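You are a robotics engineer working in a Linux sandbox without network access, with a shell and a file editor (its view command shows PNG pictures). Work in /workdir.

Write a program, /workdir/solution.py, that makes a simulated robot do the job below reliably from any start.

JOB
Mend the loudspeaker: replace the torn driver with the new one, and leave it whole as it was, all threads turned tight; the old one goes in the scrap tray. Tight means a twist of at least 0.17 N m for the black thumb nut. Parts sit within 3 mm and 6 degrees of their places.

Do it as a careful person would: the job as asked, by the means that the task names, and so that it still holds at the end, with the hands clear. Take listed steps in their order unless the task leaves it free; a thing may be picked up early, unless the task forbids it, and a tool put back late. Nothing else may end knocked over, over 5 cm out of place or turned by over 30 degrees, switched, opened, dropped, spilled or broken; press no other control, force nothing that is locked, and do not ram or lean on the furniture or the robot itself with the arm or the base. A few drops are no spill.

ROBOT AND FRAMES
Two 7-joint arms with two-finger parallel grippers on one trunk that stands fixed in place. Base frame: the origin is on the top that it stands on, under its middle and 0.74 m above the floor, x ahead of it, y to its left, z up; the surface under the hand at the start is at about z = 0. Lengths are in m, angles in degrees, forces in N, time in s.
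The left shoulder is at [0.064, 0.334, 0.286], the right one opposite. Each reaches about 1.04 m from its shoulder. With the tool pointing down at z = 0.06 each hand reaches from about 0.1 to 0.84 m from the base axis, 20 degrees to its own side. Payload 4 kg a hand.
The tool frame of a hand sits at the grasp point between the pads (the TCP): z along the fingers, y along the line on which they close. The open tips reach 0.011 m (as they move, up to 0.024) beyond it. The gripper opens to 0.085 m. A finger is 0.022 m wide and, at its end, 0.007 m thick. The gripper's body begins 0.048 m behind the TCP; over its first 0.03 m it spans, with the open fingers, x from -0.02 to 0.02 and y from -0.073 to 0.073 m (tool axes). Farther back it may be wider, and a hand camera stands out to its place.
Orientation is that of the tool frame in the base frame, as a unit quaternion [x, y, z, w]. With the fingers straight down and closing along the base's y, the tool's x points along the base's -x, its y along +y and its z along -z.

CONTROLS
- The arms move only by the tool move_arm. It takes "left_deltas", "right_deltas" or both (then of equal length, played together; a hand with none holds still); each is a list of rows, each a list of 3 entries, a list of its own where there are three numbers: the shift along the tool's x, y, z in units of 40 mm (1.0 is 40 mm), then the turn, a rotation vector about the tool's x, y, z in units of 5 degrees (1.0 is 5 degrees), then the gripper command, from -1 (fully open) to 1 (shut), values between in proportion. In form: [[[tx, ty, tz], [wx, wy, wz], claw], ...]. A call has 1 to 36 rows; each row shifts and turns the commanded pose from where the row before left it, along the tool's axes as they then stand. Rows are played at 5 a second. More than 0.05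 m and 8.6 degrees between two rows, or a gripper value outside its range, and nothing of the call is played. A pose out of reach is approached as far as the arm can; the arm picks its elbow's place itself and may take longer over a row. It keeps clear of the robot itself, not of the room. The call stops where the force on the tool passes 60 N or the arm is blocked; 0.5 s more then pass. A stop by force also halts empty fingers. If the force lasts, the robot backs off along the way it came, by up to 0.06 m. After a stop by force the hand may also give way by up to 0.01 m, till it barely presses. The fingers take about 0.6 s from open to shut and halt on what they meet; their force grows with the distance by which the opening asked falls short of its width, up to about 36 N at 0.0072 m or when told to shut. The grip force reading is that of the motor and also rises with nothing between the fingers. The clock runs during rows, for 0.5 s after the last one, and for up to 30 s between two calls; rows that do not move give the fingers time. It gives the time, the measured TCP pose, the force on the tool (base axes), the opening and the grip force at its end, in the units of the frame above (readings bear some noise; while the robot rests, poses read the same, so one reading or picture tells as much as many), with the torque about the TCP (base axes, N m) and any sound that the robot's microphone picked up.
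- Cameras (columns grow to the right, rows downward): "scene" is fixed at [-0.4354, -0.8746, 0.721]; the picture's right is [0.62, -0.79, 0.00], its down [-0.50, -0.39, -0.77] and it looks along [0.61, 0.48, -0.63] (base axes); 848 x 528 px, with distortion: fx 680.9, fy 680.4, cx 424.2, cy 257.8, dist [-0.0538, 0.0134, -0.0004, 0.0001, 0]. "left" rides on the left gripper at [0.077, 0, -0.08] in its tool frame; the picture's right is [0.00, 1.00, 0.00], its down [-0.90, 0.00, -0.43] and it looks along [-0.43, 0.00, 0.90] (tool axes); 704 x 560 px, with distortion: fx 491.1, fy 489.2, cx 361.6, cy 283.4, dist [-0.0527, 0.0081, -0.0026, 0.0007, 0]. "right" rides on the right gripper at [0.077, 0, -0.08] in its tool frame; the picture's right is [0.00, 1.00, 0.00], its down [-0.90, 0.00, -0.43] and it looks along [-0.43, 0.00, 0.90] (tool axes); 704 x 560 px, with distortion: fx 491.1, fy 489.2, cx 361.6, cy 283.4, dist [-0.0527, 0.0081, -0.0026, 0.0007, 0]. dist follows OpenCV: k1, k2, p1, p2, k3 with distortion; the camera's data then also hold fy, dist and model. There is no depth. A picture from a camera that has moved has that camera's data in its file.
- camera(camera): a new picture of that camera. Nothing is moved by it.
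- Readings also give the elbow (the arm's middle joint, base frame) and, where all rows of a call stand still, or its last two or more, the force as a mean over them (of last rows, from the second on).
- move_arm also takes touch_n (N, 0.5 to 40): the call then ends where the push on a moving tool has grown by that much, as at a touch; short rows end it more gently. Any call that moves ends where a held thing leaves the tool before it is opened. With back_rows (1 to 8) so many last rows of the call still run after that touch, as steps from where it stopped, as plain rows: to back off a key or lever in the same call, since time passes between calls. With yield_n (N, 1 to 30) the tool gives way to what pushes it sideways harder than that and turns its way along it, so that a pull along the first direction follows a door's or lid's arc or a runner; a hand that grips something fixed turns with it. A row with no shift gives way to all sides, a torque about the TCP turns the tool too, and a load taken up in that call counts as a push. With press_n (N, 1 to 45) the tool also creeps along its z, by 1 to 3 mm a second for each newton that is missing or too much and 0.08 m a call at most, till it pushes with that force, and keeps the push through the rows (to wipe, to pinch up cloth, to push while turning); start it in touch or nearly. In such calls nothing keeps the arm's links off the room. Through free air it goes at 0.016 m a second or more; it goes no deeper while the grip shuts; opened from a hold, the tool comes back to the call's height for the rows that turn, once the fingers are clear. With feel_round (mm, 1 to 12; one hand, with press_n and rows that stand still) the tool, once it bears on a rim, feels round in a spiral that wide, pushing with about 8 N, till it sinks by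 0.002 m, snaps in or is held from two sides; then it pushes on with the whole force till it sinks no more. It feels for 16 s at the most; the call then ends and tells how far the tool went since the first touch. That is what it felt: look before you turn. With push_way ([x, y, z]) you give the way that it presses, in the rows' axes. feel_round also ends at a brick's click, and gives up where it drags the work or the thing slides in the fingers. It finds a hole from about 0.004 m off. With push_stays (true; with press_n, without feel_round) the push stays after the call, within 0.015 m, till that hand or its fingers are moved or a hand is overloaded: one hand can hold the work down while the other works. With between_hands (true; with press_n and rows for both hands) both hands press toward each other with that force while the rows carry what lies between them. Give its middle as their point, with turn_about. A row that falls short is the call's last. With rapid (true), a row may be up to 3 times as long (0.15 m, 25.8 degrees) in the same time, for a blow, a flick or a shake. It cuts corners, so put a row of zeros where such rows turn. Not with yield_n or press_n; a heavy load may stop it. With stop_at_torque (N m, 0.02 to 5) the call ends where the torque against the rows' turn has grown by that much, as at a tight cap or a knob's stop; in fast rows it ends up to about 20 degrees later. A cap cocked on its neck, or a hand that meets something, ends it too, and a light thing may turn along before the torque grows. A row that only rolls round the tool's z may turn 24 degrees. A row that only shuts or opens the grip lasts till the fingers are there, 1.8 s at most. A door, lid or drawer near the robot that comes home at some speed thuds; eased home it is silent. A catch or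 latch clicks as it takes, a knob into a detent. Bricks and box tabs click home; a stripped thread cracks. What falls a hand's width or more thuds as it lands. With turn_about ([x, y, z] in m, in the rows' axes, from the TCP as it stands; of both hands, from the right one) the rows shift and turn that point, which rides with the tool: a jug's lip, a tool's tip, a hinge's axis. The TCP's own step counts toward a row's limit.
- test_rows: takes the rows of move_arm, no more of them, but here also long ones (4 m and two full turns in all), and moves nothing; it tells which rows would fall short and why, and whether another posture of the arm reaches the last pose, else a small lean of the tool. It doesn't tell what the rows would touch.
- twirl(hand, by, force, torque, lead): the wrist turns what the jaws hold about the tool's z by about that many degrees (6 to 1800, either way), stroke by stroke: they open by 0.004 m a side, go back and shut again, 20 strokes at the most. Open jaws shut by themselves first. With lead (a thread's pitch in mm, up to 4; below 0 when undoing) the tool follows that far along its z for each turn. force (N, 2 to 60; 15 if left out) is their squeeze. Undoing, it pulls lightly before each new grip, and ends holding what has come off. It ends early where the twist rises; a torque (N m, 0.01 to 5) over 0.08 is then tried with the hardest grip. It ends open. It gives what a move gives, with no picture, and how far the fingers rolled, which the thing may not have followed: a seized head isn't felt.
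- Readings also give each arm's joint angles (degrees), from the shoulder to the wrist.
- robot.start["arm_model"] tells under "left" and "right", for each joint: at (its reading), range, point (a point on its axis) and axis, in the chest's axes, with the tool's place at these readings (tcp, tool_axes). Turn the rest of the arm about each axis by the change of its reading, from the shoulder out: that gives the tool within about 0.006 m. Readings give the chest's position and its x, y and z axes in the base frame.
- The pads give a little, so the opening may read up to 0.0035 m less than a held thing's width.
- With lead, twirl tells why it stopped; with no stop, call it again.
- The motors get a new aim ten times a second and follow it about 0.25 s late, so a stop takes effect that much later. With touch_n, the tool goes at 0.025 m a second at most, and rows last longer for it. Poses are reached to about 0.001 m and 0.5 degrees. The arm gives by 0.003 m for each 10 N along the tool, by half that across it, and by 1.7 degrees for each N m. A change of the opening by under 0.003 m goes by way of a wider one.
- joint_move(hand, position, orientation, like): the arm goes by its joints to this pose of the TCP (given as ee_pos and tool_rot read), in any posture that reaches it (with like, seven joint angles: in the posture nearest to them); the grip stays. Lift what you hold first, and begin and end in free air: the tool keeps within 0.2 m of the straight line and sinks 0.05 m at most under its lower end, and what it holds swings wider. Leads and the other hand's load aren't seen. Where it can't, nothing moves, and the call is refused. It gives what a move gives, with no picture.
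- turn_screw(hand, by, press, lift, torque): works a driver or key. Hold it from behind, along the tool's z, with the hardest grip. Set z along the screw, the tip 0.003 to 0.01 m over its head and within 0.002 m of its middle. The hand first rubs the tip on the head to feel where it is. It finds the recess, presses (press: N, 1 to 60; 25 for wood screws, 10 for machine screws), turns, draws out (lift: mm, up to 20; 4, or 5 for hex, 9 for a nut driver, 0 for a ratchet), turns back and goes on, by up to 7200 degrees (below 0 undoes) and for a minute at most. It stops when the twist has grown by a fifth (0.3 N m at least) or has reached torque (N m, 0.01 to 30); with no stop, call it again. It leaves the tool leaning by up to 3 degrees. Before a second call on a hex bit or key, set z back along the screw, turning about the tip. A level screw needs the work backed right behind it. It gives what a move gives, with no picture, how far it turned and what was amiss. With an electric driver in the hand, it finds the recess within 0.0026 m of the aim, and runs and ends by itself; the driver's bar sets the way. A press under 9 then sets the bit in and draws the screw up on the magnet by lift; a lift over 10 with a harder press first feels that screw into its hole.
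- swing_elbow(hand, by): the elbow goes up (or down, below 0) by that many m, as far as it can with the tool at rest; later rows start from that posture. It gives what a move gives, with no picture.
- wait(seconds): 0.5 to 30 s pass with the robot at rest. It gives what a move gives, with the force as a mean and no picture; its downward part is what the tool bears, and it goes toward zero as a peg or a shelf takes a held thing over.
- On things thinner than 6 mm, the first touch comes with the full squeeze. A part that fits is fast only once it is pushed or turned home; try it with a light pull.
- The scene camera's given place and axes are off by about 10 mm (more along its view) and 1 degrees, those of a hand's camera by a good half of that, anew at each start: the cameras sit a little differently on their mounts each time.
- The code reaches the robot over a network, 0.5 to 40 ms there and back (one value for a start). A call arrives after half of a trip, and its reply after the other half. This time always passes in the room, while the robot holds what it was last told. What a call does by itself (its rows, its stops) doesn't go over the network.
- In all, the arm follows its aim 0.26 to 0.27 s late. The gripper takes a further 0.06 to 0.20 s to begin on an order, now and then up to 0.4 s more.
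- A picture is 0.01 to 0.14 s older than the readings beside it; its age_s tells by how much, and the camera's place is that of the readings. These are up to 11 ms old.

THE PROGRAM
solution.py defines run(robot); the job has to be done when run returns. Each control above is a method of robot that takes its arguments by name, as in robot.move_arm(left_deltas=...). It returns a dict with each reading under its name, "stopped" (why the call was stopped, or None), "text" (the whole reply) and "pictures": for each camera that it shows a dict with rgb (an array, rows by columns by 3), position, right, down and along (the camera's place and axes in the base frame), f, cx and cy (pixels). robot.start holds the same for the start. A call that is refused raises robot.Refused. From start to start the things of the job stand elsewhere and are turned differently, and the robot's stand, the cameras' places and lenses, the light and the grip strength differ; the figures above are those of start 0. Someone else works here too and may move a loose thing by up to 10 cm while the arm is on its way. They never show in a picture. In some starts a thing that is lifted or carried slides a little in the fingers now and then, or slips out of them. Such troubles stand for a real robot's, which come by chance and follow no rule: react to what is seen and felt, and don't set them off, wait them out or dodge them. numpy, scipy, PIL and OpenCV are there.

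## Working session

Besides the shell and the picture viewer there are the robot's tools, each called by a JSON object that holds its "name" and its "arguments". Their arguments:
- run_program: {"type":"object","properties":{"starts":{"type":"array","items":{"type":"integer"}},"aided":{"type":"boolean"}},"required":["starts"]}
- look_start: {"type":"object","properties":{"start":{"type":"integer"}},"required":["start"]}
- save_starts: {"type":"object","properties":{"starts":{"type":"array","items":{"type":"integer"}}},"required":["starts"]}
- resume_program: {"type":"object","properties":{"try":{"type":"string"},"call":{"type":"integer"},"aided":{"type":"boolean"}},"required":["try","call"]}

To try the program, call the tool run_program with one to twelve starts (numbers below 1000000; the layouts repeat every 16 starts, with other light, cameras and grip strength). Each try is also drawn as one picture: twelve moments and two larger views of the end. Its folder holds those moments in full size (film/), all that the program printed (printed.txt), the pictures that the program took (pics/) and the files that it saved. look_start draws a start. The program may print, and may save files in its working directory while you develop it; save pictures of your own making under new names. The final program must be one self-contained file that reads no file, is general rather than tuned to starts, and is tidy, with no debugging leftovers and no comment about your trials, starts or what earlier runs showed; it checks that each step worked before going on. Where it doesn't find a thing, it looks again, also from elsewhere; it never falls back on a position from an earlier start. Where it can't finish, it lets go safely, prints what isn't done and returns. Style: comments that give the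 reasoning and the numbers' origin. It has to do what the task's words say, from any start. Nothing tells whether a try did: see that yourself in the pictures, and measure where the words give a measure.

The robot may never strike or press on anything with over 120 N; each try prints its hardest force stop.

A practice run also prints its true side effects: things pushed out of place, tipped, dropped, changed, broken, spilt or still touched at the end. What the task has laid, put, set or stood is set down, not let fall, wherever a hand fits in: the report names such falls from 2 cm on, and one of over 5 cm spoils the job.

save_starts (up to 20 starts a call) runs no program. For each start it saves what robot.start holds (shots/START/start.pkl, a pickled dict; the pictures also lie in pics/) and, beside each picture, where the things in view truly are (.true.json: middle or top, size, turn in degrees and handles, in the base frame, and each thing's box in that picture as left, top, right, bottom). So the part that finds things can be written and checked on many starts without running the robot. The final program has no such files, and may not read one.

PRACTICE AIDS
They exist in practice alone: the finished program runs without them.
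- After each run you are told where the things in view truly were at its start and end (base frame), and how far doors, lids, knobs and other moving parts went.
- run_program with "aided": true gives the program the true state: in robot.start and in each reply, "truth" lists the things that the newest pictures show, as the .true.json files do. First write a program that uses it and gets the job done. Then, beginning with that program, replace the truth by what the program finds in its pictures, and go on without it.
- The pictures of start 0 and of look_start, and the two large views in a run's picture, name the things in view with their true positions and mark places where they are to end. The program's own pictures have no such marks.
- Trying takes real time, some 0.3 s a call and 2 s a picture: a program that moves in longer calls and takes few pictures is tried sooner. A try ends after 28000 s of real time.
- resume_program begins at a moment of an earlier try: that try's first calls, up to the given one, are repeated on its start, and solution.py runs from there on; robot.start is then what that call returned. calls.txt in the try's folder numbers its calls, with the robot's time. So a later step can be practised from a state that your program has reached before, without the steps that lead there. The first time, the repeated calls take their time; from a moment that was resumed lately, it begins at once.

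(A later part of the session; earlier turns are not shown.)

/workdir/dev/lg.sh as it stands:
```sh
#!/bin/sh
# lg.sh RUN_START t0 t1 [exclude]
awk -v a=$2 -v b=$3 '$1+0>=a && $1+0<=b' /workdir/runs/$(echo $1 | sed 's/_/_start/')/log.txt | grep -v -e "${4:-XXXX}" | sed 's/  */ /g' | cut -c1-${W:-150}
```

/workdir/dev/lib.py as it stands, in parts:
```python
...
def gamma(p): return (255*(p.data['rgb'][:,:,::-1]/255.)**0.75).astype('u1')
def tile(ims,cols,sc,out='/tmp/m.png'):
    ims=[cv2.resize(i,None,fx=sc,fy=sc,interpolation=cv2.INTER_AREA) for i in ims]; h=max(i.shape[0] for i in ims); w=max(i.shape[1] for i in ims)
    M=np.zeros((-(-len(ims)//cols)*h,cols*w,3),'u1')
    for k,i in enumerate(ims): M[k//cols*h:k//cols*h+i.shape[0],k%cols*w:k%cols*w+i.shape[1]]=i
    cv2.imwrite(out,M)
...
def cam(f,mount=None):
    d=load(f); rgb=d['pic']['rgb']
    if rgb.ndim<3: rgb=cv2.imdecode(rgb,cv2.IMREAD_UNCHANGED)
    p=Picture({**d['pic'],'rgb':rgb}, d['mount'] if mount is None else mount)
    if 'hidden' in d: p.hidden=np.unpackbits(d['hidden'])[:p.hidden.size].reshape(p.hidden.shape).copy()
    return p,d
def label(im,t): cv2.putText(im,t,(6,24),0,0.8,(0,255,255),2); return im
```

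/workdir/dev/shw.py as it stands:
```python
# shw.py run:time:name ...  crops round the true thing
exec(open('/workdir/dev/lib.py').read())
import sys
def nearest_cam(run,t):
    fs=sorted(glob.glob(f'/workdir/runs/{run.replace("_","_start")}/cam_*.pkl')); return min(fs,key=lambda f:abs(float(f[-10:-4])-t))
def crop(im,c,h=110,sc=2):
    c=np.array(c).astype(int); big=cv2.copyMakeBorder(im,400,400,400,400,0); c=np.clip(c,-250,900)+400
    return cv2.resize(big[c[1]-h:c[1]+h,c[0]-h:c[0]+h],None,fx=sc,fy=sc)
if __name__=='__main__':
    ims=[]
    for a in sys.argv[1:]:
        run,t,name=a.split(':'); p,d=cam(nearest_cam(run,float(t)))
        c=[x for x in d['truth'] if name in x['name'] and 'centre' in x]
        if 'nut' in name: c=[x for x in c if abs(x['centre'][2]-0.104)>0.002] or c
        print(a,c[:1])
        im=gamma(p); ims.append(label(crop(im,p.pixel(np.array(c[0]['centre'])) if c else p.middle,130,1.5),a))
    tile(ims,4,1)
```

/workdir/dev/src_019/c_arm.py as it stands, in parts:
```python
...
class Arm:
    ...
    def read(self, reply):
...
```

View /tmp/m.png

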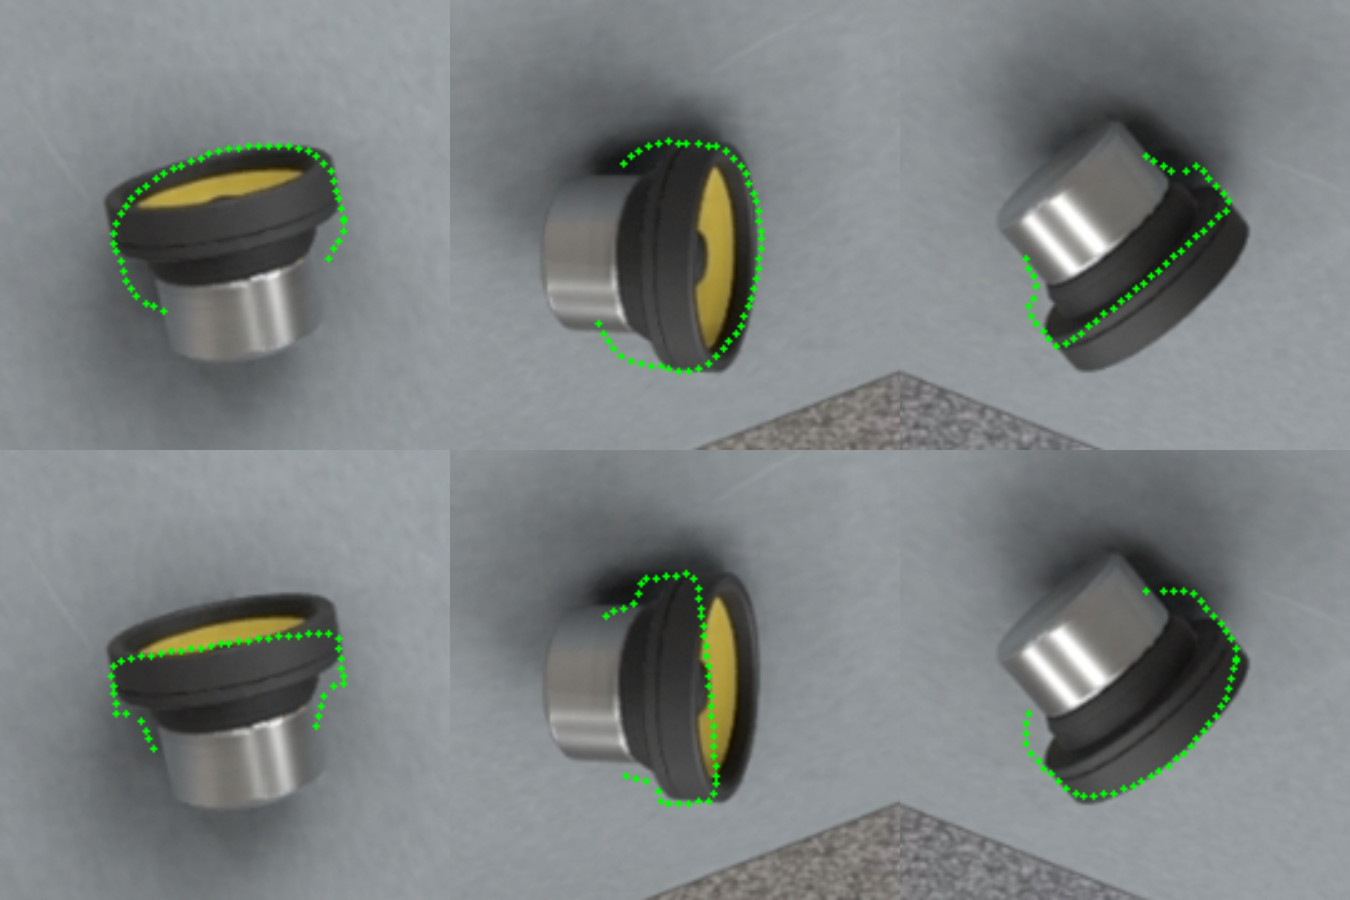

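```bash
cd /workdir; for s in 2 6 9 10 12 15; do echo == $s; grep -e examine runs/019_start$s/log.txt | awk '{n++; if ($3=="True") t++} END {print n, t}'; grep -e ' find_part' -e INJECT runs/019_start$s/log.txt | sed 's/  */ /g' | cut -c1-140 | head -24; done
```

```text
== 2
109 78
 134.9 find_part the new driver lean 0.0 yaw 0 [ 164.7 -463.8 0. ] | err [0.7 1.2 0. ] yaw -129.0 tilt 0
 161.6 INJECT DROP the new driver [ 165.8 -465.4 146.2]
 194.3 find_part the new driver lean 73.346440931301 yaw -178 [ 178.6 -463.8 0. ] | err [-11.4 0.2 17. ] yaw -103.0 tilt 73
1360.0 INJECT DROP nut 1 [ 238.7 -141. 221.8]
1415.1 find_part nut 1 lean 0.0 yaw -75 [ 239.1 -137.8 0. ] | err [0.1 0.2 0. ] yaw 173.0 tilt 0
1480.3 find_part nut 1 lean 0.0 yaw -105 [ 239.5 -137.7 0. ] | err [0.5 0.3 0. ] yaw 173.0 tilt 0
1662.9 find_part nut 1 lean 0.0 yaw 173 [ 239.5 -137.7 0. ] | err [0.5 0.3 0. ] yaw 173.0 tilt 0
1712.3 find_part nut 1 lean 0.0 yaw -113 [ 239.3 -137.8 0. ] | err [0.3 0.2 0. ] yaw 173.0 tilt 0
1760.3 find_part nut 1 lean 0.0 yaw -162 [ 239.1 -137.8 0. ] | err [0.1 0.2 0. ] yaw 173.0 tilt 0
1808.6 find_part nut 1 lean 0.0 yaw -110 [ 239.2 -137.9 0. ] | err [0.2 0.1 0. ] yaw 173.0 tilt 0
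1857.4 find_part nut 1 lean 0.0 yaw -136 [ 239.1 -138. 0. ] | err [ 0.1 -0. 0. ] yaw 173.0 tilt 0
1919.1 find_part nut 1 lean 0.0 yaw 97 [ 239.5 -137.4 0. ] | err [0.5 0.6 0. ] yaw 173.0 tilt 0
1959.2 find_part nut 1 lean 0.0 yaw 13 [ 239.3 -137.8 0. ] | err [0.3 0.2 0. ] yaw 173.0 tilt 0
1995.1 find_part nut 1 lean 0.0 yaw -63 [ 239.2 -137.8 0. ] | err [0.2 0.2 0. ] yaw 173.0 tilt 0
2036.3 find_part nut 1 lean 0.0 yaw -106 [ 239.3 -137.7 0. ] | err [0.3 0.3 0. ] yaw 173.0 tilt 0
2078.4 find_part nut 1 lean 0.0 yaw -57 [ 239.1 -138. 0. ] | err [0.1 0. 0. ] yaw 173.0 tilt 0
2113.0 find_part nut 1 lean 0.0 yaw -95 [ 239.1 -138. 0. ] | err [ 0.1 -0. 0. ] yaw 173.0 tilt 0
2157.5 find_part nut 1 lean 0.0 yaw -48 [ 239.4 -137.8 0. ] | err [0.4 0.2 0. ] yaw 173.0 tilt 0
2206.9 find_part nut 1 lean 0.0 yaw -99 [ 239.4 -137.7 0. ] | err [0.4 0.3 0. ] yaw 173.0 tilt 0
2255.6 find_part nut 1 lean 0.0 yaw -146 [ 239.1 -138. 0. ] | err [ 0.1 -0. 0. ] yaw 173.0 tilt 0
2300.6 find_part nut 1 lean 0.0 yaw -130 [ 239.1 -137.7 0. ] | err [0.1 0.3 0. ] yaw 173.0 tilt 0
2343.9 find_part nut 1 lean 0.0 yaw -127 [ 239.1 -137.8 0. ] | err [0.1 0.2 0. ] yaw 173.0 tilt 0
2392.3 find_part nut 1 lean 0.0 yaw -92 [ 239.2 -137.7 0. ] | err [0.2 0.3 0. ] yaw 173.0 tilt 0
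2453.5 find_part nut 1 lean 0.0 yaw 68 [ 239.5 -137.4 0. ] | err [0.5 0.6 0. ] yaw 173.0 tilt 0
== 6
101 32
 134.8 find_part the new driver lean 0.0 yaw -0 [ 230.3 -501.1 0. ] | err [0.3 0.9 0. ] yaw -67.0 tilt 0
 151.9 INJECT DROP the new driver [ 229.5 -502. 35.5]
 186.7 find_part the new driver lean 0.0 yaw 172 [ 228.6 -512.6 0. ] | err [-0.4 0.4 0. ] yaw -62.0 tilt 0
 208.2 INJECT DROP the new driver [ 380.4 -457.6 34.9]
 243.0 find_part the new driver lean 73.51123628344227 yaw -145 [ 313.4 -493.2 0. ] | err [-9.6 -6.2 13. ] yaw -50.0 tilt 73
 289.9 find_part the new driver lean 73.99277152545159 yaw -145 [ 313.3 -493.3 0. ] | err [-9.7 -6.3 13. ] yaw -50.0 tilt 73
 335.8 find_part the new driver lean 73.36401708761473 yaw -145 [ 313.4 -493.3 0. ] | err [-9.6 -6.3 13. ] yaw -50.0 tilt 73
 380.9 find_part the new driver lean 73.47829548538401 yaw -145 [ 313.4 -493.3 0. ] | err [-9.6 -6.3 13. ] yaw -50.0 tilt 73
 425.9 find_part the new driver lean 73.89777109828442 yaw -145 [ 313.3 -493.3 0. ] | err [-9.7 -6.3 13. ] yaw -50.0 tilt 73
 470.5 find_part the new driver lean 73.75267682169097 yaw -145 [ 313.4 -493.3 0. ] | err [-9.6 -6.3 13. ] yaw -50.0 tilt 73
 517.7 find_part the new driver lean 73.44829455667433 yaw -145 [ 313.5 -493.2 0. ] | err [-9.5 -6.2 13. ] yaw -50.0 tilt 73
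 563.5 find_part the new driver lean 73.97477636892823 yaw -145 [ 313.4 -493.2 0. ] | err [-9.6 -6.2 13. ] yaw -50.0 tilt 73
 608.2 find_part the new driver lean 73.50963396859233 yaw -145 [ 313.4 -493.3 0. ] | err [-9.6 -6.3 13. ] yaw -50.0 tilt 73
 653.0 find_part the new driver lean 73.66533783397388 yaw -145 [ 313.4 -493.3 0. ] | err [-9.6 -6.3 13. ] yaw -50.0 tilt 73
 697.7 find_part the new driver lean 73.29202046904406 yaw -145 [ 313.6 -493.3 0. ] | err [-9.4 -6.3 13. ] yaw -50.0 tilt 73
 742.7 find_part the new driver lean 73.62303354205882 yaw -145 [ 313.4 -493.2 0. ] | err [-9.6 -6.2 13. ] yaw -50.0 tilt 73
 789.0 find_part the new driver lean 73.67325436783615 yaw -145 [ 313.4 -493.3 0. ] | err [-9.6 -6.3 13. ] yaw -50.0 tilt 73
 834.7 find_part the new driver lean 74.06473473352675 yaw -145 [ 313.3 -493.3 0. ] | err [-9.7 -6.3 13. ] yaw -50.0 tilt 73
 881.3 find_part the new driver lean 73.846507622285 yaw -145 [ 313.3 -493.3 0. ] | err [-9.7 -6.3 13. ] yaw -50.0 tilt 73
 926.3 find_part the new driver lean 73.75840206984003 yaw -145 [ 313.5 -493.1 0. ] | err [-9.5 -6.1 13. ] yaw -50.0 tilt 73
 971.2 find_part the new driver lean 73.66145108282456 yaw -145 [ 313.4 -493.3 0. ] | err [-9.6 -6.3 13. ] yaw -50.0 tilt 73
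1018.0 find_part the new driver lean 73.60230359981944 yaw -145 [ 313.5 -493.2 0. ] | err [-9.5 -6.2 13. ] yaw -50.0 tilt 73
1063.4 find_part the new driver lean 73.7241096052335 yaw -145 [ 313.5 -493.2 0. ] | err [-9.5 -6.2 13. ] yaw -50.0 tilt 73
1108.5 find_part the new driver lean 73.64318772083219 yaw -145 [ 313.3 -493.3 0. ] | err [-9.7 -6.3 13. ] yaw -50.0 tilt 73
== 9
42 32
 123.8 find_part the new driver lean 0.0 yaw -0 [ 262.3 -515. 0. ] | err [0.3 1. 0. ] yaw -11.0 tilt 0
 155.2 INJECT DROP the new driver [ 354.7 -336. 380.8]
 321.9 find_part the new driver lean 0.0 yaw 110 [ 319.4 -155.1 0. ] | err [0.4 0.9 0. ] yaw -38.0 tilt 0
 450.4 find_part the new driver lean 180 yaw -82 [330.1 -10.6 0. ] | err [0.1 0.4 0. ] yaw -148.0 tilt 180
 540.8 find_part the new driver lean 73.72185538226256 yaw 28 [ 530.4 -495.3 0. ] | err [11.4 6.7 12. ] yaw 114.0 tilt 74
 627.4 INJECT DROP the new driver [ 220.4 -108.5 310.8]
 934.4 find_part the new driver lean 73.05826865469932 yaw -28 [ 267. -132.3 0. ] | err [11. -4.3 17. ] yaw 78.0 tilt 73
1026.4 find_part the new driver lean 73.13924582278909 yaw 19 [ 461.3 -581.8 0. ] | err [12.3 5.2 17. ] yaw 129.0 tilt 73
1270.9 INJECT DROP nut 1 [ 266.5 -226.8 190. ]
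1306.1 find_part nut 1 lean 0.0 yaw 16 [ 266. -226.8 85. ] | err [0. 0.2 0. ] yaw 89.0 tilt 0
1351.0 INJECT DROP nut 1 [220.3 -80.6 65.5]
1388.6 find_part nut 1 lean 78.98229573019618 yaw 21 [241. -72.2 0. ] | err [10. 3.8 4. ] yaw 111.0 tilt 80
1460.0 find_part nut 1 lean 180 yaw -51 [276.1 -44.6 0. ] | err [0.1 0.4 0. ] yaw 162.0 tilt 180
1552.9 find_part nut 1 lean 180 yaw -38 [220.5 -79.7 0. ] | err [0.5 0.3 0. ] yaw -43.0 tilt 180
1617.0 find_part nut 1 lean 180 yaw -22 [220.5 -80.4 0. ] | err [0.5 0.6 0. ] yaw -33.0 tilt 180
1685.7 find_part nut 1 lean 180 yaw 10 [219.7 -79.8 0. ]
1753.9 find_part nut 1 lean 180 yaw -19 [219.5 -80. 0. ] | err [0.5 0. 0. ] yaw -14.0 tilt 180
1822.5 find_part nut 1 lean 180 yaw -34 [219.7 -80. 0. ] | err [-0.3 0. 0. ] yaw -4.0 tilt 180
1891.2 find_part nut 1 lean 180 yaw -47 [219. -78.8 0. ] | err [-0. 0.2 0. ] yaw 7.0 tilt 180
1961.1 find_part nut 1 lean 180 yaw 20 [220.1 -79.2 0. ] | err [ 0.1 -0.2 0. ] yaw 16.0 tilt 180
2030.8 find_part nut 1 lean 180 yaw -23 [220.8 -80.5 0. ] | err [-0.2 0.5 0. ] yaw 26.0 tilt 180
2100.7 find_part nut 1 lean 180 yaw -15 [220.7 -79.7 0. ] | err [0.7 0.3 0. ] yaw 36.0 tilt 180
2168.8 find_part nut 1 lean 180 yaw -33 [219.9 -79.9 0. ] | err [-0.1 0.1 0. ] yaw 46.0 tilt 180
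2237.2 find_part nut 1 lean 180 yaw -124 [220.6 -80.2 0. ] | err [0.6 0.8 0. ] yaw 56.0 tilt 180
== 10
55 9
 163.6 find_part the new driver lean 0.0 yaw 0 [ 268.8 -505.9 0. ] | err [0.8 0.1 0. ] yaw 34.0 tilt 0
 185.9 INJECT DROP the new driver [ 276.3 -480. 280.3]
 209.9 find_part the new driver lean 0.0 yaw 151 [ 270.9 -484.5 0. ] | err [0.9 0.5 0. ] yaw 23.0 tilt 0
 239.6 INJECT DROP the new driver [ 358. -271.9 282. ]
1036.7 find_part the new driver lean 180 yaw -144 [ 445.2 -490.1 4. ] | err [1.2 0.9 0. ] yaw -79.0 tilt 180
1171.4 find_part the new driver lean 168.7301798301897 yaw -154 [219.5 79.8 0. ] | err [ 0.5 0.8 -4. ] yaw 68.0 tilt 180
1254.5 find_part the new driver lean 73.73505613052149 yaw 75 [ 314.2 -391.5 0. ] | err [ 4.2 12.5 17. ] yaw -5.0 tilt 73
1351.4 find_part the new driver lean 0.0 yaw -108 [ 324.1 -408.8 0. ] | err [1.1 0.2 0. ] yaw 105.0 tilt 0
1383.5 INJECT DROP the new driver [ 296.2 -282.6 310.2]
2367.1 find_part the new driver lean 73.74841036720254 yaw 144 [ 590.5 -498.5 0. ] | err [-8.5 7.5 16. ] yaw -97.0 tilt 73
2660.1 INJECT DROP nut 1 [339.4 80.2 319.1]
2694.7 find_part nut 1 lean 79.44691509821133 yaw -170 [338.9 138. 0. ] | err [-9.1 -1. 4. ] yaw 14.0 tilt 80
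2767.6 INJECT DROP nut 1 [ 360.2 -320.7 35.4]
2792.9 find_part nut 1 lean 79.88348593320585 yaw -178 [ 332.7 -321.5 0. ] | err [-9.3 0.5 6. ] yaw -91.0 tilt 80
== 12
17 9
 129.7 find_part the new driver lean 0.0 yaw -0 [ 154.4 -365.6 0. ] | err [-0.6 1.4 0. ] yaw 93.0 tilt 0
 147.4 INJECT DROP the new driver [ 154.2 -366.1 35.3]
 186.2 find_part the new driver lean 0.0 yaw -158 [ 159.3 -371. 0. ] | err [-0.7 2. 0. ] yaw 99.0 tilt 0
 206.6 INJECT DROP the new driver [ 192.2 -396.3 36.4]
 238.1 find_part the new driver lean 73.32662060520016 yaw 55 [ 221.6 -354.8 0. ] | err [ 6.6 12.2 17. ] yaw 125.0 tilt 73
 359.7 find_part the new driver lean 74.14007972068553 yaw 56 [ 221.8 -355.4 0. ] | err [ 6.8 11.6 17. ] yaw 125.0 tilt 73
 567.1 find_part the new driver lean 73.39572467767219 yaw 56 [ 221.4 -355. 0. ] | err [ 6.4 12. 17. ] yaw 125.0 tilt 73
 789.2 INJECT DROP nut 1 [ 294. -245.7 232.3]
 816.5 find_part nut 1 lean 0.0 yaw -147 [ 294.2 -246.5 85. ] | err [0.2 1.5 0. ] yaw 139.0 tilt 0
 862.0 INJECT DROP nut 1 [ 299.7 -499.8 65.2]
1015.5 find_part nut 1 lean 79.34237048662384 yaw 53 [ 315. -478.6 0. ] | err [6. 9.4 7. ] yaw 139.0 tilt 80
1085.0 INJECT DROP nut 1 [ 503.4 -318.6 39.5]
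1120.1 find_part nut 1 lean 79.1310006304778 yaw -28 [ 521.8 -340.2 0. ] | err [ 7.8 -3.2 8. ] yaw 81.0 tilt 80
1184.5 INJECT DROP nut 1 [ 511.9 -312.5 35.8]
1221.5 find_part nut 1 lean 0.0 yaw -122 [ 511.5 -312.3 0. ] | err [-0.5 1.7 0. ] yaw 161.0 tilt 0
== 15
87 9
 127.8 find_part the new driver lean 0.0 yaw -0 [ 372.8 -647. 0. ] | err [-1.2 0. 0. ] yaw 60.0 tilt 0
 152.7 INJECT DROP the new driver [ 384.3 -614.8 210. ]
3380.2 INJECT DROP nut 1 [ 249.7 -173.3 133. ]
3540.2 find_part nut 1 lean 79.60643743853502 yaw 150 [ 204.4 -146.7 0. ] | err [-9.6 5.3 6. ] yaw -151.0 tilt 80
3598.7 INJECT DROP nut 1 [ 294.2 -334.7 320.2]
3726.7 find_part nut 1 lean 80.46321714372917 yaw 120 [ 202.6 -379.1 0. ] | err [-5.4 8.9 8. ] yaw -165.0 tilt 80
3789.6 find_part nut 1 lean 78.88885457779053 yaw 125 [234.3 -37.6 0. ] | err [-6.7 8.4 7. ] yaw -167.0 tilt 80
3861.0 INJECT DROP nut 1 [ 239.8 -419.6 64.6]
3898.0 find_part nut 1 lean 79.16634135164345 yaw -120 [ 224.9 -443.8 0. ] | err [-6.1 -8.8 8. ] yaw 155.0 tilt 80
4031.7 find_part nut 1 lean 77.52947739124022 yaw 41 [242. -39.6 0. ] | err [7. 7.4 9. ] yaw -41.0 tilt 80
4077.5 find_part nut 1 lean 78.92640305339951 yaw -11 [297.7 -81.9 0. ] | err [ 9.7 -1.9 8. ] yaw -94.0 tilt 80
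4144.8 find_part nut 1 lean 78.32486469188815 yaw 41 [239.1 -41.9 0. ] | err [7.1 7.1 9. ] yaw -38.0 tilt 80
4216.4 INJECT DROP nut 1 [ 281.8 -461.4 161.3]
4337.4 find_part nut 1 lean 80.08378867022755 yaw -41 [ 283.2 -488. 0. ] | err [ 6.2 -7. 8. ] yaw -119.0 tilt 80
```

```bash
cd /workdir; W=170 sh dev/lg.sh 019_2 1415 1440 'carve' | head; W=170 sh dev/lg.sh 019_6 243 262 'carve' | head; W=170 sh dev/lg.sh 019_12 238 300 'carve' | head -30; W=200 sh dev/lg.sh 019_10 1036 1130 carve | head -30
```

```text
1415.1 drive left (283.0 22.8 315.1 y75.0 t-15.0) top 0.32 q [87. 6. 48.] elb 0.03
1415.1 fallen [ 239.8 -139.5 14.4] ['0.74 l0 z-1', '0.55 l165 z3']
1415.1 fallen [ 237. -134.1 34.9] ['0.71 l0 z-1', '0.58 l180 z20']
1415.1 examine True [ 238.9 -142. 0. ] | err [-0.1 -4. 0. ] yaw 173.0 tilt 0
1415.1 find_part nut 1 lean 0.0 yaw -75 [ 239.1 -137.8 0. ] | err [0.1 0.2 0. ] yaw 173.0 tilt 0
1415.1 ROUND 0
1415.1 plan_pick nut 1 on the table left (239.1 -137.8 40.2 y-95.0 t0.0) (220.0 -40.0 40.2 y-60.0 t0.0)
1431.0 drive left (239.1 -137.8 75.2 y-95.0 t0.0) top 0.33 q [76. 41. 12.] elb 0.03
1432.2 see_part nut 1 False [0.00] [ 239.1 -137.8 0. ] | err [0.1 0.2 0. ] yaw 173.0 tilt 0
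1437.9 drive left (239.1 -78.8 335.7 y-90.0 t25.0) top 0.34 q [67. 4. 12.] elb 0.00
 243.0 drive right (298.8 -500.5 200.6 y-150.0 t0.0) top 0.20 q [-19. 6. 19.] elb 0.01
 243.0 fallen [ 319.7 -488.1 20.6] ['0.99 l73 z-0', '0.43 l27 z-21']
 243.0 fallen [ 326. -484.2 70.5] ['0.29 l80 z46', '0.20 l131 z42']
 243.0 examine True [ 323.3 -486.4 0. ] | err [ 0.3 0.6 13. ] yaw -50.0 tilt 73
 243.0 find_part the new driver lean 73.51123628344227 yaw -145 [ 313.4 -493.2 0. ] | err [-9.6 -6.2 13. ] yaw -50.0 tilt 73
 243.0 plan_pick the new driver on the table right (310.0 -495.6 39.8 y-144.7 t-12.0) (493.6 -311.1 39.1 y60.0 t61.5)
 251.5 drive right (310.0 -495.6 84.3 y-144.7 t-12.0) top 0.26 q [-35. 22. 13.] elb 0.02
 252.8 see_part the new driver False [0.46] [ 313.4 -493.2 0. ] | err [-9.6 -6.2 13. ] yaw -50.0 tilt 73
 238.1 drive right (232.8 -427.3 187.1 y-75.0 t-15.0) top 0.20 q [-29. 5. 14.] elb 0.00
 238.1 fallen [ 220.6 -357.4 15.8] ['0.99 l73 z0', '0.49 l118 z-6']
 238.1 fallen [ 230.2 -377. 52.2] ['0.35 l98 z9', '0.31 l66 z18']
 238.1 examine True [ 213.6 -355.8 0. ] | err [-1.4 11.2 17. ] yaw 125.0 tilt 73
 238.1 find_part the new driver lean 73.32662060520016 yaw 55 [ 221.6 -354.8 0. ] | err [ 6.6 12.2 17. ] yaw 125.0 tilt 73
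 238.1 plan_pick the new driver on the table left (221.6 -354.8 40.2 y-124.5 t0.0) (100.0 -160.0 40.2 y-160.0 t0.0)
 244.7 drive right (297.5 -529.3 330.0 y-40.0 t0.0) top 0.33 q [-27. -0. 13.] elb 0.01
 254.9 drive left (278.5 -269.2 159.5 y90.0 t0.0) top 0.42 q [80. 53. 28.] elb 0.06
 258.3 drive left (211.7 -190.0 229.9 y60.0 t-12.0) top 0.23 q [80. 30. 18.] elb 0.03
 264.4 drive left (206.9 -209.8 151.5 y0.0 t15.0) top 0.23 q [91. 40. 14.] elb 0.03
 270.5 drive left (294.0 -222.2 233.8 y-60.0 t0.0) top 0.23 q [64. 44. -7.] elb 0.02
 274.4 drive left (208.5 -198.4 140.6 y-90.0 t30.0) top 0.23 q [ 52. 32. -22.] elb 0.07
 280.4 drive left (277.7 -260.1 163.5 y-135.0 t-12.0) top 0.20 q [ 68. 58. -21.] elb 0.05
 286.1 drive left (301.0 -244.8 220.0 y-180.0 t30.0) top 0.22 q [ 50. 69. -44.] elb 0.05
 293.3 swing left [ 61. 49. -16. 59. 13. 73. 149.]
 293.3 drive left (285.5 -237.3 159.5 y-225.0 t0.0) top 0.22 q [ 61. 49. -16.] elb 0.05
 293.3 calibrate left [ 2.6 -6.7 9.6] [ 0.3 -0.237 0.314] n 492 rms 0.64
 293.3 replan: the arm has been elsewhere meanwhile
 293.3 plan_pick the new driver on the table left (221.6 -354.8 40.2 y-124.5 t0.0) (100.0 -160.0 40.2 y-160.0 t0.0)
1036.7 drive right (519.0 -493.4 187.1 y0.0 t-15.0) top 0.20 q [-12. 40. 9.] elb 0.02
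1036.7 fallen [ 445.6 -489.5 14. ] ['0.78 l180 z3', '0.69 l155 z-4']
1036.7 fallen [ 454.6 -516.8 56.1] ['0.34 l63 z16', '0.31 l124 z21']
1036.7 examine True [ 445. -493.4 0. ] | err [ 1. -2.4 -4. ] yaw -79.0 tilt 180
1036.7 find_part the new driver lean 180 yaw -144 [ 445.2 -490.1 4. ] | err [1.2 0.9 0. ] yaw -79.0 tilt 180
1036.7 plan_pick the new driver on the table right (449.6 -494.5 28.5 y-45.0 t-18.0) (262.5 26.1 38.1 y100.0 t47.0)
1046.0 drive left (60.0 -50.0 420.0 y-90.0 t0.0) top 0.42 q [92. 9. 3.] elb 0.00
1051.0 drive right (449.6 -494.5 75.5 y-45.0 t-18.0) top 0.20 q [-18. 44. 15.] elb 0.04
1052.4 see_part the new driver True [0.85] [ 445.3 -490.4 4. ] | err [1.3 0.6 0. ] yaw -79.0 tilt 180
1062.7 creep False to 28.5 at (450.8 -494.7 29.0 y-45.1 t-18.0) f [-0.4 0. -0.1]
1070.5 see_hold the new driver True [0.71] sunk 0.0 foot-plan [-0.8 -1.3 1.7] dtilt 0.4 w 0.0524 | err [1.2 0.9 0.5] yaw -80.0 tilt 179
1083.0 drive right (263.9 105.5 86.7 y100.0 t47.4) top 0.33 q [53. 41. 18.] elb 0.06
1083.0 see_hold the new driver True [0.82] sunk 0.0 foot-plan [-6.9 -1.6 0.7] dtilt 8.4 w 0.0529 | err [0.2 7.2 6.9] yaw 50.0 tilt 128
1088.8 creep False to 30.8 at (265.4 104.5 29.9 y100.0 t55.5) f [-0.1 0.6 1.1]
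1091.2 replan: the part does not rest where it should
1096.2 swing right [ 66. 58. 46. 144. -112. 95. 175.]
1096.2 drive right (224.4 64.3 85.4 y100.0 t55.9) top 0.17 q [66. 58. 46.] elb 0.19
1096.2 see_hold the new driver False [0.24] sunk 0.0 foot-plan [-5.1 -1.6 3. ] dtilt -0.0 w 0.0529 | err [ 1. 1.8 -18. ] yaw 68.0 tilt 176
1104.1 creep True to 18.8 at (224.7 64.8 27.6 y100.0 t55.8) f [1.4 0.6 1.6]
1111.0 drive left (-19.9 -123.0 330.0 y-100.0 t0.0) top 0.42 q [98. 21. -3.] elb 0.01
1111.0 test: right hand would fall short: row 5 (row 5: the arm would meet the other arm; short by 0.002 m and 5.0 degrees; another posture of the arm reaches the last pose)
1111.0 replan: the robot would fall short
1111.0 replan: no way is clear
1111.0 replan: no way is clear
1111.0 test: left hand would fall short: row 4, 5, 6, 7, 8, 9, 10, 11, 12, 13, 14, 15, 16, 17, 18, 19, 20 (row 4: the arm would meet the other arm; short by 0.017 m and 2.0 degrees; another posture of
1111.0 replan: the robot would fall short
1111.0 test: right hand would fall short: row 1 (row 1: the arm would meet the other arm; short by 0.042 m and 0.0 degrees; another posture of the arm reaches the last pose)
1111.0 replan: the robot would fall short
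1111.0 test: right hand would fall short: row 1 (row 1: the arm would meet the other arm; short by 0.112 m and 0.0 degrees; another posture of the arm reaches the last pose)
1111.0 replan: the robot would fall short
```

```bash
cd /workdir; cat > /tmp/t2.py <<'E'
exec(open('/workdir/dev/shw.py').read().split("if __name__")[0])
ims=[]
for a in sys.argv[1:]:
    run,t=a.split(':'); f=nearest_cam(run,float(t))
    p,d=cam(f); im=gamma(p); im[p.hidden>0,2]=np.minimum(im[p.hidden>0,2].astype(int)+50,255); ims.append(label(im,run+' '+f[-10:-4]))
tile(ims,4,0.65)
E
python3 /tmp/t2.py 019_2:1432.2 019_6:252.8 019_10:1052.4 019_10:1070.5 019_10:1083 019_10:1096.2 019_9:1430 019_9:1500
```

```text
(no output)
```

View /tmp/m.png

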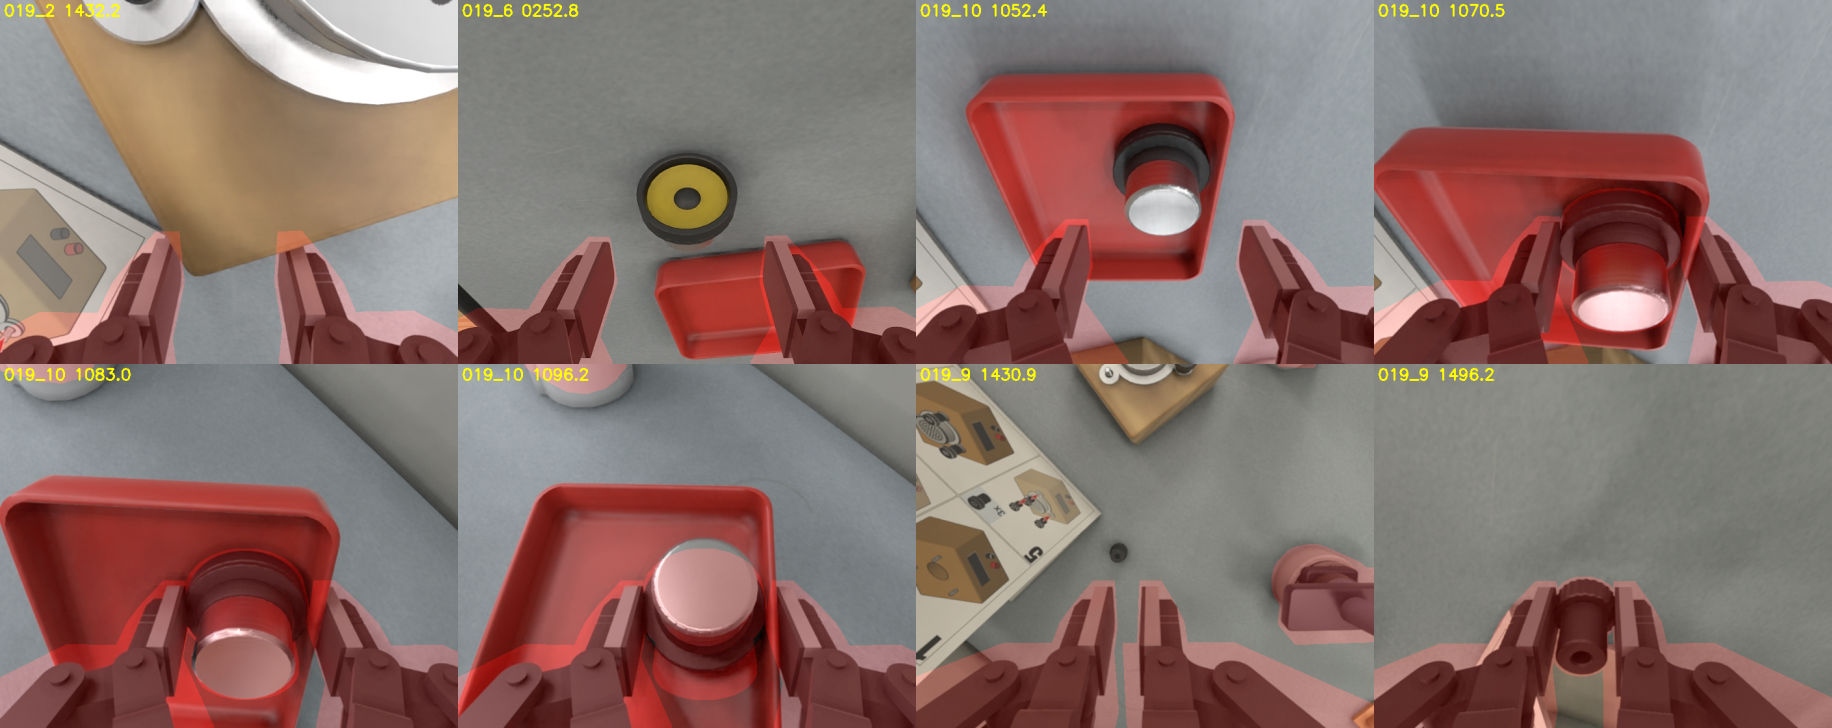

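```bash
cd /workdir; W=200 sh dev/lg.sh 019_9 1388 1525 'carve\|fallen\|likely' | head -34; echo; W=200 sh dev/lg.sh 019_9 321 420 'carve\|fallen\|likely' | head -20
```

```text
1388.6 drive left (252.3 -4.9 187.1 y75.0 t-15.0) top 0.26 q [80. 15. 37.] elb 0.05
1388.6 examine True [233.2 -76.4 0. ] | err [ 2.2 -0.4 4. ] yaw 111.0 tilt 80
1388.6 find_part nut 1 lean 78.98229573019618 yaw 21 [241. -72.2 0. ] | err [10. 3.8 4. ] yaw 111.0 tilt 80
1388.6 plan_pick nut 1 on the table left (241.0 -72.2 31.4 y-158.5 t0.0) (280.0 20.0 31.4 y40.0 t0.0)
1409.4 drive left (241.0 -72.2 66.4 y-158.5 t0.0) top 0.26 q [62. 37. -6.] elb 0.02
1410.4 see_part nut 1 True [0.96] [241.2 -72.2 0. ] | err [10.2 3.8 4. ] yaw 111.0 tilt 80
1417.9 creep False to 31.4 at (241.9 -74.3 32.8 y-159.3 t-0.1) f [0.3 0.2 0.1]
1421.2 STOP stopped in row 7 (left hand): the held thing left the tool; the commanded pose is now the measured one [0.2412, -0.0736, 0.0678] [-0.1, 0.1, -0.4] 0.0002
1421.2 PRINT Trying to shift nut: it left the fingers
1430.9 drive left (241.5 -91.1 340.4 y-90.0 t12.0) top 0.34 q [65. 13. 3.] elb 0.00
1434.8 drive left (273.5 -38.0 202.5 y-75.0 t12.0) top 0.34 q [64. 15. 8.] elb 0.01
1442.4 drive left (204.6 -66.7 187.1 y-165.0 t-15.0) top 0.20 q [75. 24. -8.] elb 0.02
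1460.0 drive left (295.2 23.9 187.1 y75.0 t-15.0) top 0.26 q [74. 17. 40.] elb 0.06
1460.0 examine True [276.1 -47.6 0. ] | err [ 0.1 -2.6 0. ] yaw 162.0 tilt 180
1460.0 find_part nut 1 lean 180 yaw -51 [276.1 -44.6 0. ] | err [0.1 0.4 0. ] yaw 162.0 tilt 180
1460.0 plan_pick nut 1 on the table left (273.8 -44.0 26.2 y-195.0 t-6.0) (202.3 -120.8 26.2 y-20.0 t-6.0)
1482.9 drive left (273.8 -44.0 66.2 y-195.0 t-6.0) top 0.26 q [59. 34. -6.] elb 0.02
1483.9 see_part nut 1 True [0.97] [276.3 -44.9 0. ] | err [0.3 0.1 0. ] yaw 162.0 tilt 180
1493.0 creep False to 26.2 at (274.3 -45.4 24.7 y-195.2 t-5.7) f [ 0.5 -0.4 0.1]
1496.2 see_hold nut 1 True [0.93] sunk 1.9 foot-plan [ 0.6 -0.2 -2.1] dtilt 1.6 w 0.0247 | err [-0.2 -0.7 0.5] yaw 161.0 tilt 180
1507.5 drive left (220.5 -80.8 66.0 y-40.0 t-4.4) top 0.07 q [87. 41. 31.] elb 0.09
1507.5 see_hold nut 1 True [0.95] sunk 2.1 foot-plan [ 0.8 -0.2 -2.2] dtilt 0.5 w 0.0247 | err [ 0.6 -0.1 1. ] yaw -43.0 tilt 178
1512.2 creep True to 15.9 at (221.2 -80.6 25.2 y-40.0 t-3.8) f [0. 0.4 0.5]
1520.4 drive left (232.7 -92.7 340.4 y-45.0 t12.0) top 0.34 q [103. 14. 42.] elb 0.05
1524.1 drive left (213.9 -73.2 202.5 y-45.0 t12.0) top 0.34 q [103. 18. 39.] elb 0.06

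 321.9 swing right [ 8. 11. -57. 120. 28. 59. 69.]
 321.9 drive right (279.9 -121.7 219.1 y150.0 t-15.0) top 0.22 q [ 8. 11. -57.] elb 0.06
 321.9 examine True [ 364.9 -170.8 0. ] | err [ 45.9 -14.8 0. ] yaw -38.0 tilt 0
 321.9 find_part the new driver lean 0.0 yaw 110 [ 319.4 -155.1 0. ] | err [0.4 0.9 0. ] yaw -38.0 tilt 0
 321.9 ROUND 1
 321.9 plan_pick the new driver on the table left (316.0 -157.4 50.1 y-145.0 t-12.0) (203.2 -102.7 50.1 y-40.0 t-12.0)
 334.7 drive right (259.3 -567.5 420.0 y-50.0 t0.0) top 0.42 q [-48. -1. 2.] elb 0.01
 345.5 drive left (267.7 -300.5 163.5 y75.0 t-12.0) top 0.42 q [79. 49. 24.] elb 0.05
 348.8 drive left (192.6 -246.2 233.8 y60.0 t0.0) top 0.23 q [88. 43. 25.] elb 0.05
 353.2 drive right (413.5 -751.3 330.0 y-50.0 t0.0) top 0.42 q [-50. 34. 1.] elb 0.01
 359.5 drive left (211.1 -235.3 151.5 y-15.0 t15.0) top 0.23 q [89. 41. 13.] elb 0.03
 365.5 drive left (292.0 -269.8 233.8 y-75.0 t0.0) top 0.23 q [66. 52. -8.] elb 0.02
 369.5 drive left (215.6 -224.7 140.6 y-105.0 t30.0) top 0.23 q [ 44. 38. -31.] elb 0.10
 373.9 drive right (259.3 -567.5 420.0 y-50.0 t0.0) top 0.42 q [-50. -1. 1.] elb 0.01
 379.0 drive left (271.6 -293.9 163.5 y-135.0 t-12.0) top 0.20 q [ 73. 64. -16.] elb 0.03
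 384.8 drive left (294.9 -223.6 220.0 y-180.0 t30.0) top 0.22 q [ 46. 64. -40.] elb 0.06
 389.2 drive left (279.4 -271.1 159.5 y-225.0 t0.0) top 0.22 q [ 57. 57. -36.] elb 0.08
 389.2 calibrate left [ 9.6 2.6 -7.7] [0.657 0.047 0.325] n 492 rms 0.30
 389.2 replan: the arm has been elsewhere meanwhile
 389.2 plan_pick the new driver on the table left (316.0 -157.4 50.1 y-145.0 t-12.0) (203.2 -102.7 50.1 y-40.0 t-12.0)
```

```bash
cd /workdir; X='carve\|fallen\|likely\|examine'; W=210 sh dev/lg.sh 019_10 2850 2924 $X | tail -12; echo; W=210 sh dev/lg.sh 019_6 2660 2688 $X | tail -5;  echo; W=210 sh dev/lg.sh 019_6 3030 3055 $X | tail -5; echo; W=210 sh dev/lg.sh 019_6 3350 3375 $X | tail -5; echo; W=210 sh dev/lg.sh 019_2 1017 1065 $X | tail -12; echo; W=210 sh dev/lg.sh 019_9 700 732 $X | tail -6
```

```text
2905.5 see_hold nut 1 True [1.00] sunk 0.2 foot-plan [-1.3 -0.2 -2.9] dtilt 0.2 w 0.0241 | err [-0.6 -0.6 0.3] yaw 114.0 tilt 1
2909.8 creep True to 29.2 at (366.4 106.2 35.4 y40.3 t63.0) f [ 0.8 -0.9 0.3]
2912.8 see_part nut 1 True [0.99] [379.8 118.1 0. ] | err [-0.2 0.1 0. ] yaw 114.0 tilt 0
2912.8 ROUND 1
2912.8 plan_pick nut 1 on the table left (378.4 116.1 41.2 y-125.0 t-6.0) (357.6 -320.0 41.2 y-180.0 t-6.0)
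2921.8 STOP stopped in row 34 (left hand): the arm was blocked (upper arm on something outside); the commanded pose is now the measured one [0.3759, 0.1155, 0.2584] [0.6, -0.4, 0.1] 0.0374
2921.8 text ['the left upper arm leant on something, up to 57 N', 'hardest press of base, trunk or arm so far: 57 N', 'stops so far: 1']
2922.8 STOP stopped in row 3 (left hand): the arm was blocked (upper arm on something outside); the commanded pose is now the measured one [0.3793, 0.1205, 0.2558] [0.4, -0.7, -0.3] 0.0374
2922.8 text ['the left upper arm leant on something, up to 64 N', 'hardest press of base, trunk or arm so far: 63 N', 'stops so far: 2']
2922.8 PRINT Trying to shift nut: stopped in row 3 (left hand): the arm was blocked (upper arm on something outside); the commanded pose is now the measured one
2922.8 ROUND 2
2922.8 plan_pick nut 1 on the table left (378.1 113.5 42.0 y70.0 t12.0) (356.3 -316.9 42.0 y-40.0 t12.0)

2676.6 replan: no way is clear
2684.4 STOP stopped in row 22 (left hand): the arm was blocked; the commanded pose is now the measured one [0.1641, 0.0578, 0.3306] [0.1, 0.5, -0.6] 0.0364
2684.4 text ['the left upper arm leant on something, up to 27 N', 'stops so far: 1']
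2686.8 text ['stops so far: 1']
2686.8 PRINT Trying to shift nut: stopped in row 22 (left hand): the arm was blocked; the commanded pose is now the measured one

3045.8 drive right (271.3 -382.4 187.1 y-120.0 t-15.0) top 0.20 q [-26. -2. 9.] elb 0.01
3051.6 STOP stopped in row 17 (left hand): the arm was blocked; the commanded pose is now the measured one [0.3052, 0.1422, 0.4247] [0.2, -0.5, 1.8] 0.0364
3051.6 text ['the left upper arm leant on something, up to 55 N', 'hardest press of base, trunk or arm so far: 47 N', 'stops so far: 2']
3053.9 text ['the left upper arm leant on something, up to 37 N', 'hardest press of base, trunk or arm so far: 47 N', 'stops so far: 2']
3053.9 PRINT Trying to shift nut: stopped in row 17 (left hand): the arm was blocked; the commanded pose is now the measured one

3365.4 drive right (292.7 -377.2 200.6 y-120.0 t0.0) top 0.20 q [-10. -1. 2.] elb 0.00
3371.2 STOP stopped in row 21 (left hand): the arm was blocked (upper arm on something outside); the commanded pose is now the measured one [0.4271, -0.0479, 0.3562] [-0.4, 0.2, -1.1] 0.0364
3371.2 text ['the left upper arm leant on something, up to 71 N', 'hardest press of base, trunk or arm so far: 67 N', 'stops so far: 3']
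3373.6 text ['hardest press of base, trunk or arm so far: 67 N', 'stops so far: 3']
3373.6 PRINT Trying to shift nut: stopped in row 21 (left hand): the arm was blocked (upper arm on something outside); the commanded pose is now the measured one

1063.7 replan: no way is clear
1063.7 replan: no way is clear
1063.7 replan: no way is clear
1063.7 replan: no way is clear
1063.7 replan: no way is clear
1063.7 replan: no way is clear
1063.7 replan: no way is clear
1063.7 replan: no way is clear
1063.7 replan: no way is clear
1063.7 replan: no way is clear
1063.7 replan: no way is clear
1063.7 replan: no way is clear

 701.6 replan: no way is clear
 701.6 replan: no way is clear
 701.6 replan: no way is clear
 701.6 replan: no way is clear
 701.6 replan: no way is clear
 730.9 PRINT Trying to shift new: the left hand touches something
```

```bash
cd /workdir; X='carve\|fallen\|likely\|examine'; W=200 sh dev/lg.sh 019_12 293 330 $X | head -16; grep -c replan runs/019_start12/log.txt; grep -e replan runs/019_start12/log.txt | cut -c8- | sort | uniq -c; echo;  W=210 sh dev/lg.sh 019_2 194 250 $X | head -20
```

```text
 293.3 swing left [ 61. 49. -16. 59. 13. 73. 149.]
 293.3 drive left (285.5 -237.3 159.5 y-225.0 t0.0) top 0.22 q [ 61. 49. -16.] elb 0.05
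 293.3 calibrate left [ 2.6 -6.7 9.6] [ 0.3 -0.237 0.314] n 492 rms 0.64
 293.3 replan: the arm has been elsewhere meanwhile
 293.3 plan_pick the new driver on the table left (221.6 -354.8 40.2 y-124.5 t0.0) (100.0 -160.0 40.2 y-160.0 t0.0)
 305.8 drive left (175.8 37.8 397.1 y-68.4 t0.0) top 0.40 q [76. -0. 8.] elb 0.00
 305.8 replan: the other arm is in the way
 305.8 plan_pick the new driver on the table left (221.6 -354.8 40.2 y55.5 t0.0) (100.0 -160.0 40.2 y20.0 t0.0)
 309.5 drive right (351.1 -574.3 420.0 y-40.0 t0.0) top 0.42 q [-28. 9. 15.] elb 0.01
 319.4 drive left (221.6 -354.8 82.5 y55.5 t0.0) top 0.40 q [83. 69. 29.] elb 0.04
 320.3 see_part the new driver False [0.43] [ 221.6 -354.8 0. ] | err [ 6.6 12.2 17. ] yaw 125.0 tilt 73
 323.9 drive right (214.3 -513.9 420.0 y-50.0 t0.0) top 0.42 q [-33. -10. 13.] elb 0.03
250
    121    replan: no way is clear
      1    replan: the arm has been elsewhere meanwhile
      2    replan: the new driver was moved
    122    replan: the other arm is in the way
      4    replan: the robot would fall short

 194.3 drive right (237.7 -410.7 187.1 y45.0 t-15.0) top 0.20 q [-15. 2. -9.] elb 0.01
 194.3 find_part the new driver lean 73.346440931301 yaw -178 [ 178.6 -463.8 0. ] | err [-11.4 0.2 17. ] yaw -103.0 tilt 73
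 194.3 plan_pick the new driver on the table right (186.7 -463.5 38.5 y2.3 t-24.0) (228.2 140.0 38.5 y0.0 t-24.0)
 203.7 drive left (-97.3 -102.3 420.0 y-110.0 t0.0) top 0.42 q [ 99. 22. -19.] elb 0.04
 207.7 drive right (186.7 -463.5 85.2 y2.3 t-24.0) top 0.20 q [-26. 25. 1.] elb 0.00
 208.9 see_part the new driver True [0.96] [ 178.6 -463.9 0. ] | err [-11.4 0.1 17. ] yaw -103.0 tilt 73
 219.3 creep False to 38.5 at (189.2 -463.5 38.2 y2.4 t-23.9) f [ 0.3 -0.1 0.3]
 223.2 see_hold the new driver True [0.84] sunk 0.0 foot-plan [-6.7 -0. 5. ] dtilt 6.9 w 0.0498 | err [-17.3 0.2 14.2] yaw -103.0 tilt 73
 234.1 drive right (230.7 96.1 84.8 y-20.0 t-17.1) top 0.33 q [ 44. 40. -20.] elb 0.06
 234.1 see_hold the new driver True [0.88] sunk 0.0 foot-plan [-6.4 -0. 4.8] dtilt 3.8 w 0.0497 | err [-15.5 6.2 12.5] yaw -123.0 tilt 76
 239.3 creep True to 36.9 at (230.6 97.1 38.5 y-20.1 t-13.3) f [ 0.1 -0.4 1.1]
 249.4 drive right (232.7 112.7 340.4 y45.0 t12.0) top 0.34 q [ 51. 17. -29.] elb 0.05
```

```bash
cd /workdir; for a in "019_6 2400 2720" "019_6 2900 3100" "019_6 3250 3400" "019_10 2880 2922" "019_2 900 1070" "019_9 627 760"; do echo "-- $a"; W=150 sh dev/lg.sh $a | grep -e 'drive left' -e 'swing left' -e STOP -e untwist -e FORCE -e PRINT | tail -7; done
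```

```text
-- 019_6 2400 2720
2498.8 drive left (-97.3 -102.3 420.0 y-110.0 t0.0) top 0.42 q [113. 21. 5.] elb 0.00
2622.4 swing left [ 96. 46. -66. 53. 42. 100. -24.]
2622.4 drive left (-215.0 -146.3 330.0 y-120.0 t0.0) top 0.42 q [ 96. 46. -66.] elb 0.15
2676.6 untwist [ 14. 1. -31. 89. 0. 90. 0.]
2684.4 STOP stopped in row 22 (left hand): the arm was blocked; the commanded pose is now the measured one [0.1641, 0.0578, 0.3306] [0.1, 0.5, -0.6] 0
2686.8 PRINT Trying to shift nut: stopped in row 22 (left hand): the arm was blocked; the commanded pose is now the measured one
2690.2 drive left (166.0 38.7 420.0 y-70.0 t0.0) top 0.42 q [ -7. 14. -94.] elb 0.09
-- 019_6 2900 3100
2980.7 drive left (60.0 20.0 420.0 y-90.0 t0.0) top 0.42 q [ 15. 12. -90.] elb 0.09
3051.6 STOP stopped in row 17 (left hand): the arm was blocked; the commanded pose is now the measured one [0.3052, 0.1422, 0.4247] [0.2, -0.5, 1.8] 0
3053.9 PRINT Trying to shift nut: stopped in row 17 (left hand): the arm was blocked; the commanded pose is now the measured one
-- 019_6 3250 3400
3346.5 drive left (60.0 20.0 420.0 y-90.0 t0.0) top 0.42 q [ 16. 12. -90.] elb 0.09
3371.2 STOP stopped in row 21 (left hand): the arm was blocked (upper arm on something outside); the commanded pose is now the measured one [0.4271, -
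3373.6 PRINT Trying to shift nut: stopped in row 21 (left hand): the arm was blocked (upper arm on something outside); the commanded pose is now the m
-- 019_10 2880 2922
2905.5 drive left (366.7 108.5 70.5 y40.0 t62.8) top 0.33 q [86. 57. 13.] elb 0.05
2921.8 STOP stopped in row 34 (left hand): the arm was blocked (upper arm on something outside); the commanded pose is now the measured one [0.3759, 0
-- 019_2 900 1070
 988.0 drive left (328.5 175.0 420.0 y-30.0 t0.0) top 0.42 q [46. -1. 16.] elb 0.01
1017.0 PRINT Trying to shift new: the new driver is not to be seen
1028.1 drive left (412.4 34.3 420.0 y-40.0 t0.0) top 0.42 q [50. 21. 17.] elb 0.02
1038.4 drive left (481.3 -23.5 330.0 y-40.0 t0.0) top 0.42 q [47. 35. 16.] elb 0.03
1052.5 PRINT Trying to shift new: the left hand touches something
1063.7 PRINT Trying to shift new: the left hand touches something
-- 019_9 627 760
 629.5 PRINT Trying to shift new: it left the fingers (injected)
 668.6 drive left (412.4 34.3 420.0 y-40.0 t0.0) top 0.42 q [53. 21. 22.] elb 0.03
 680.2 drive left (481.3 -23.5 330.0 y-40.0 t0.0) top 0.42 q [50. 35. 23.] elb 0.04
 695.4 untwist [ 19. 1. -40. 90. 0. 90. 0.]
 730.9 PRINT Trying to shift new: the left hand touches something
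 745.6 drive left (481.3 -23.5 420.0 y-40.0 t0.0) top 0.42 q [47. 38. 22.] elb 0.03
```

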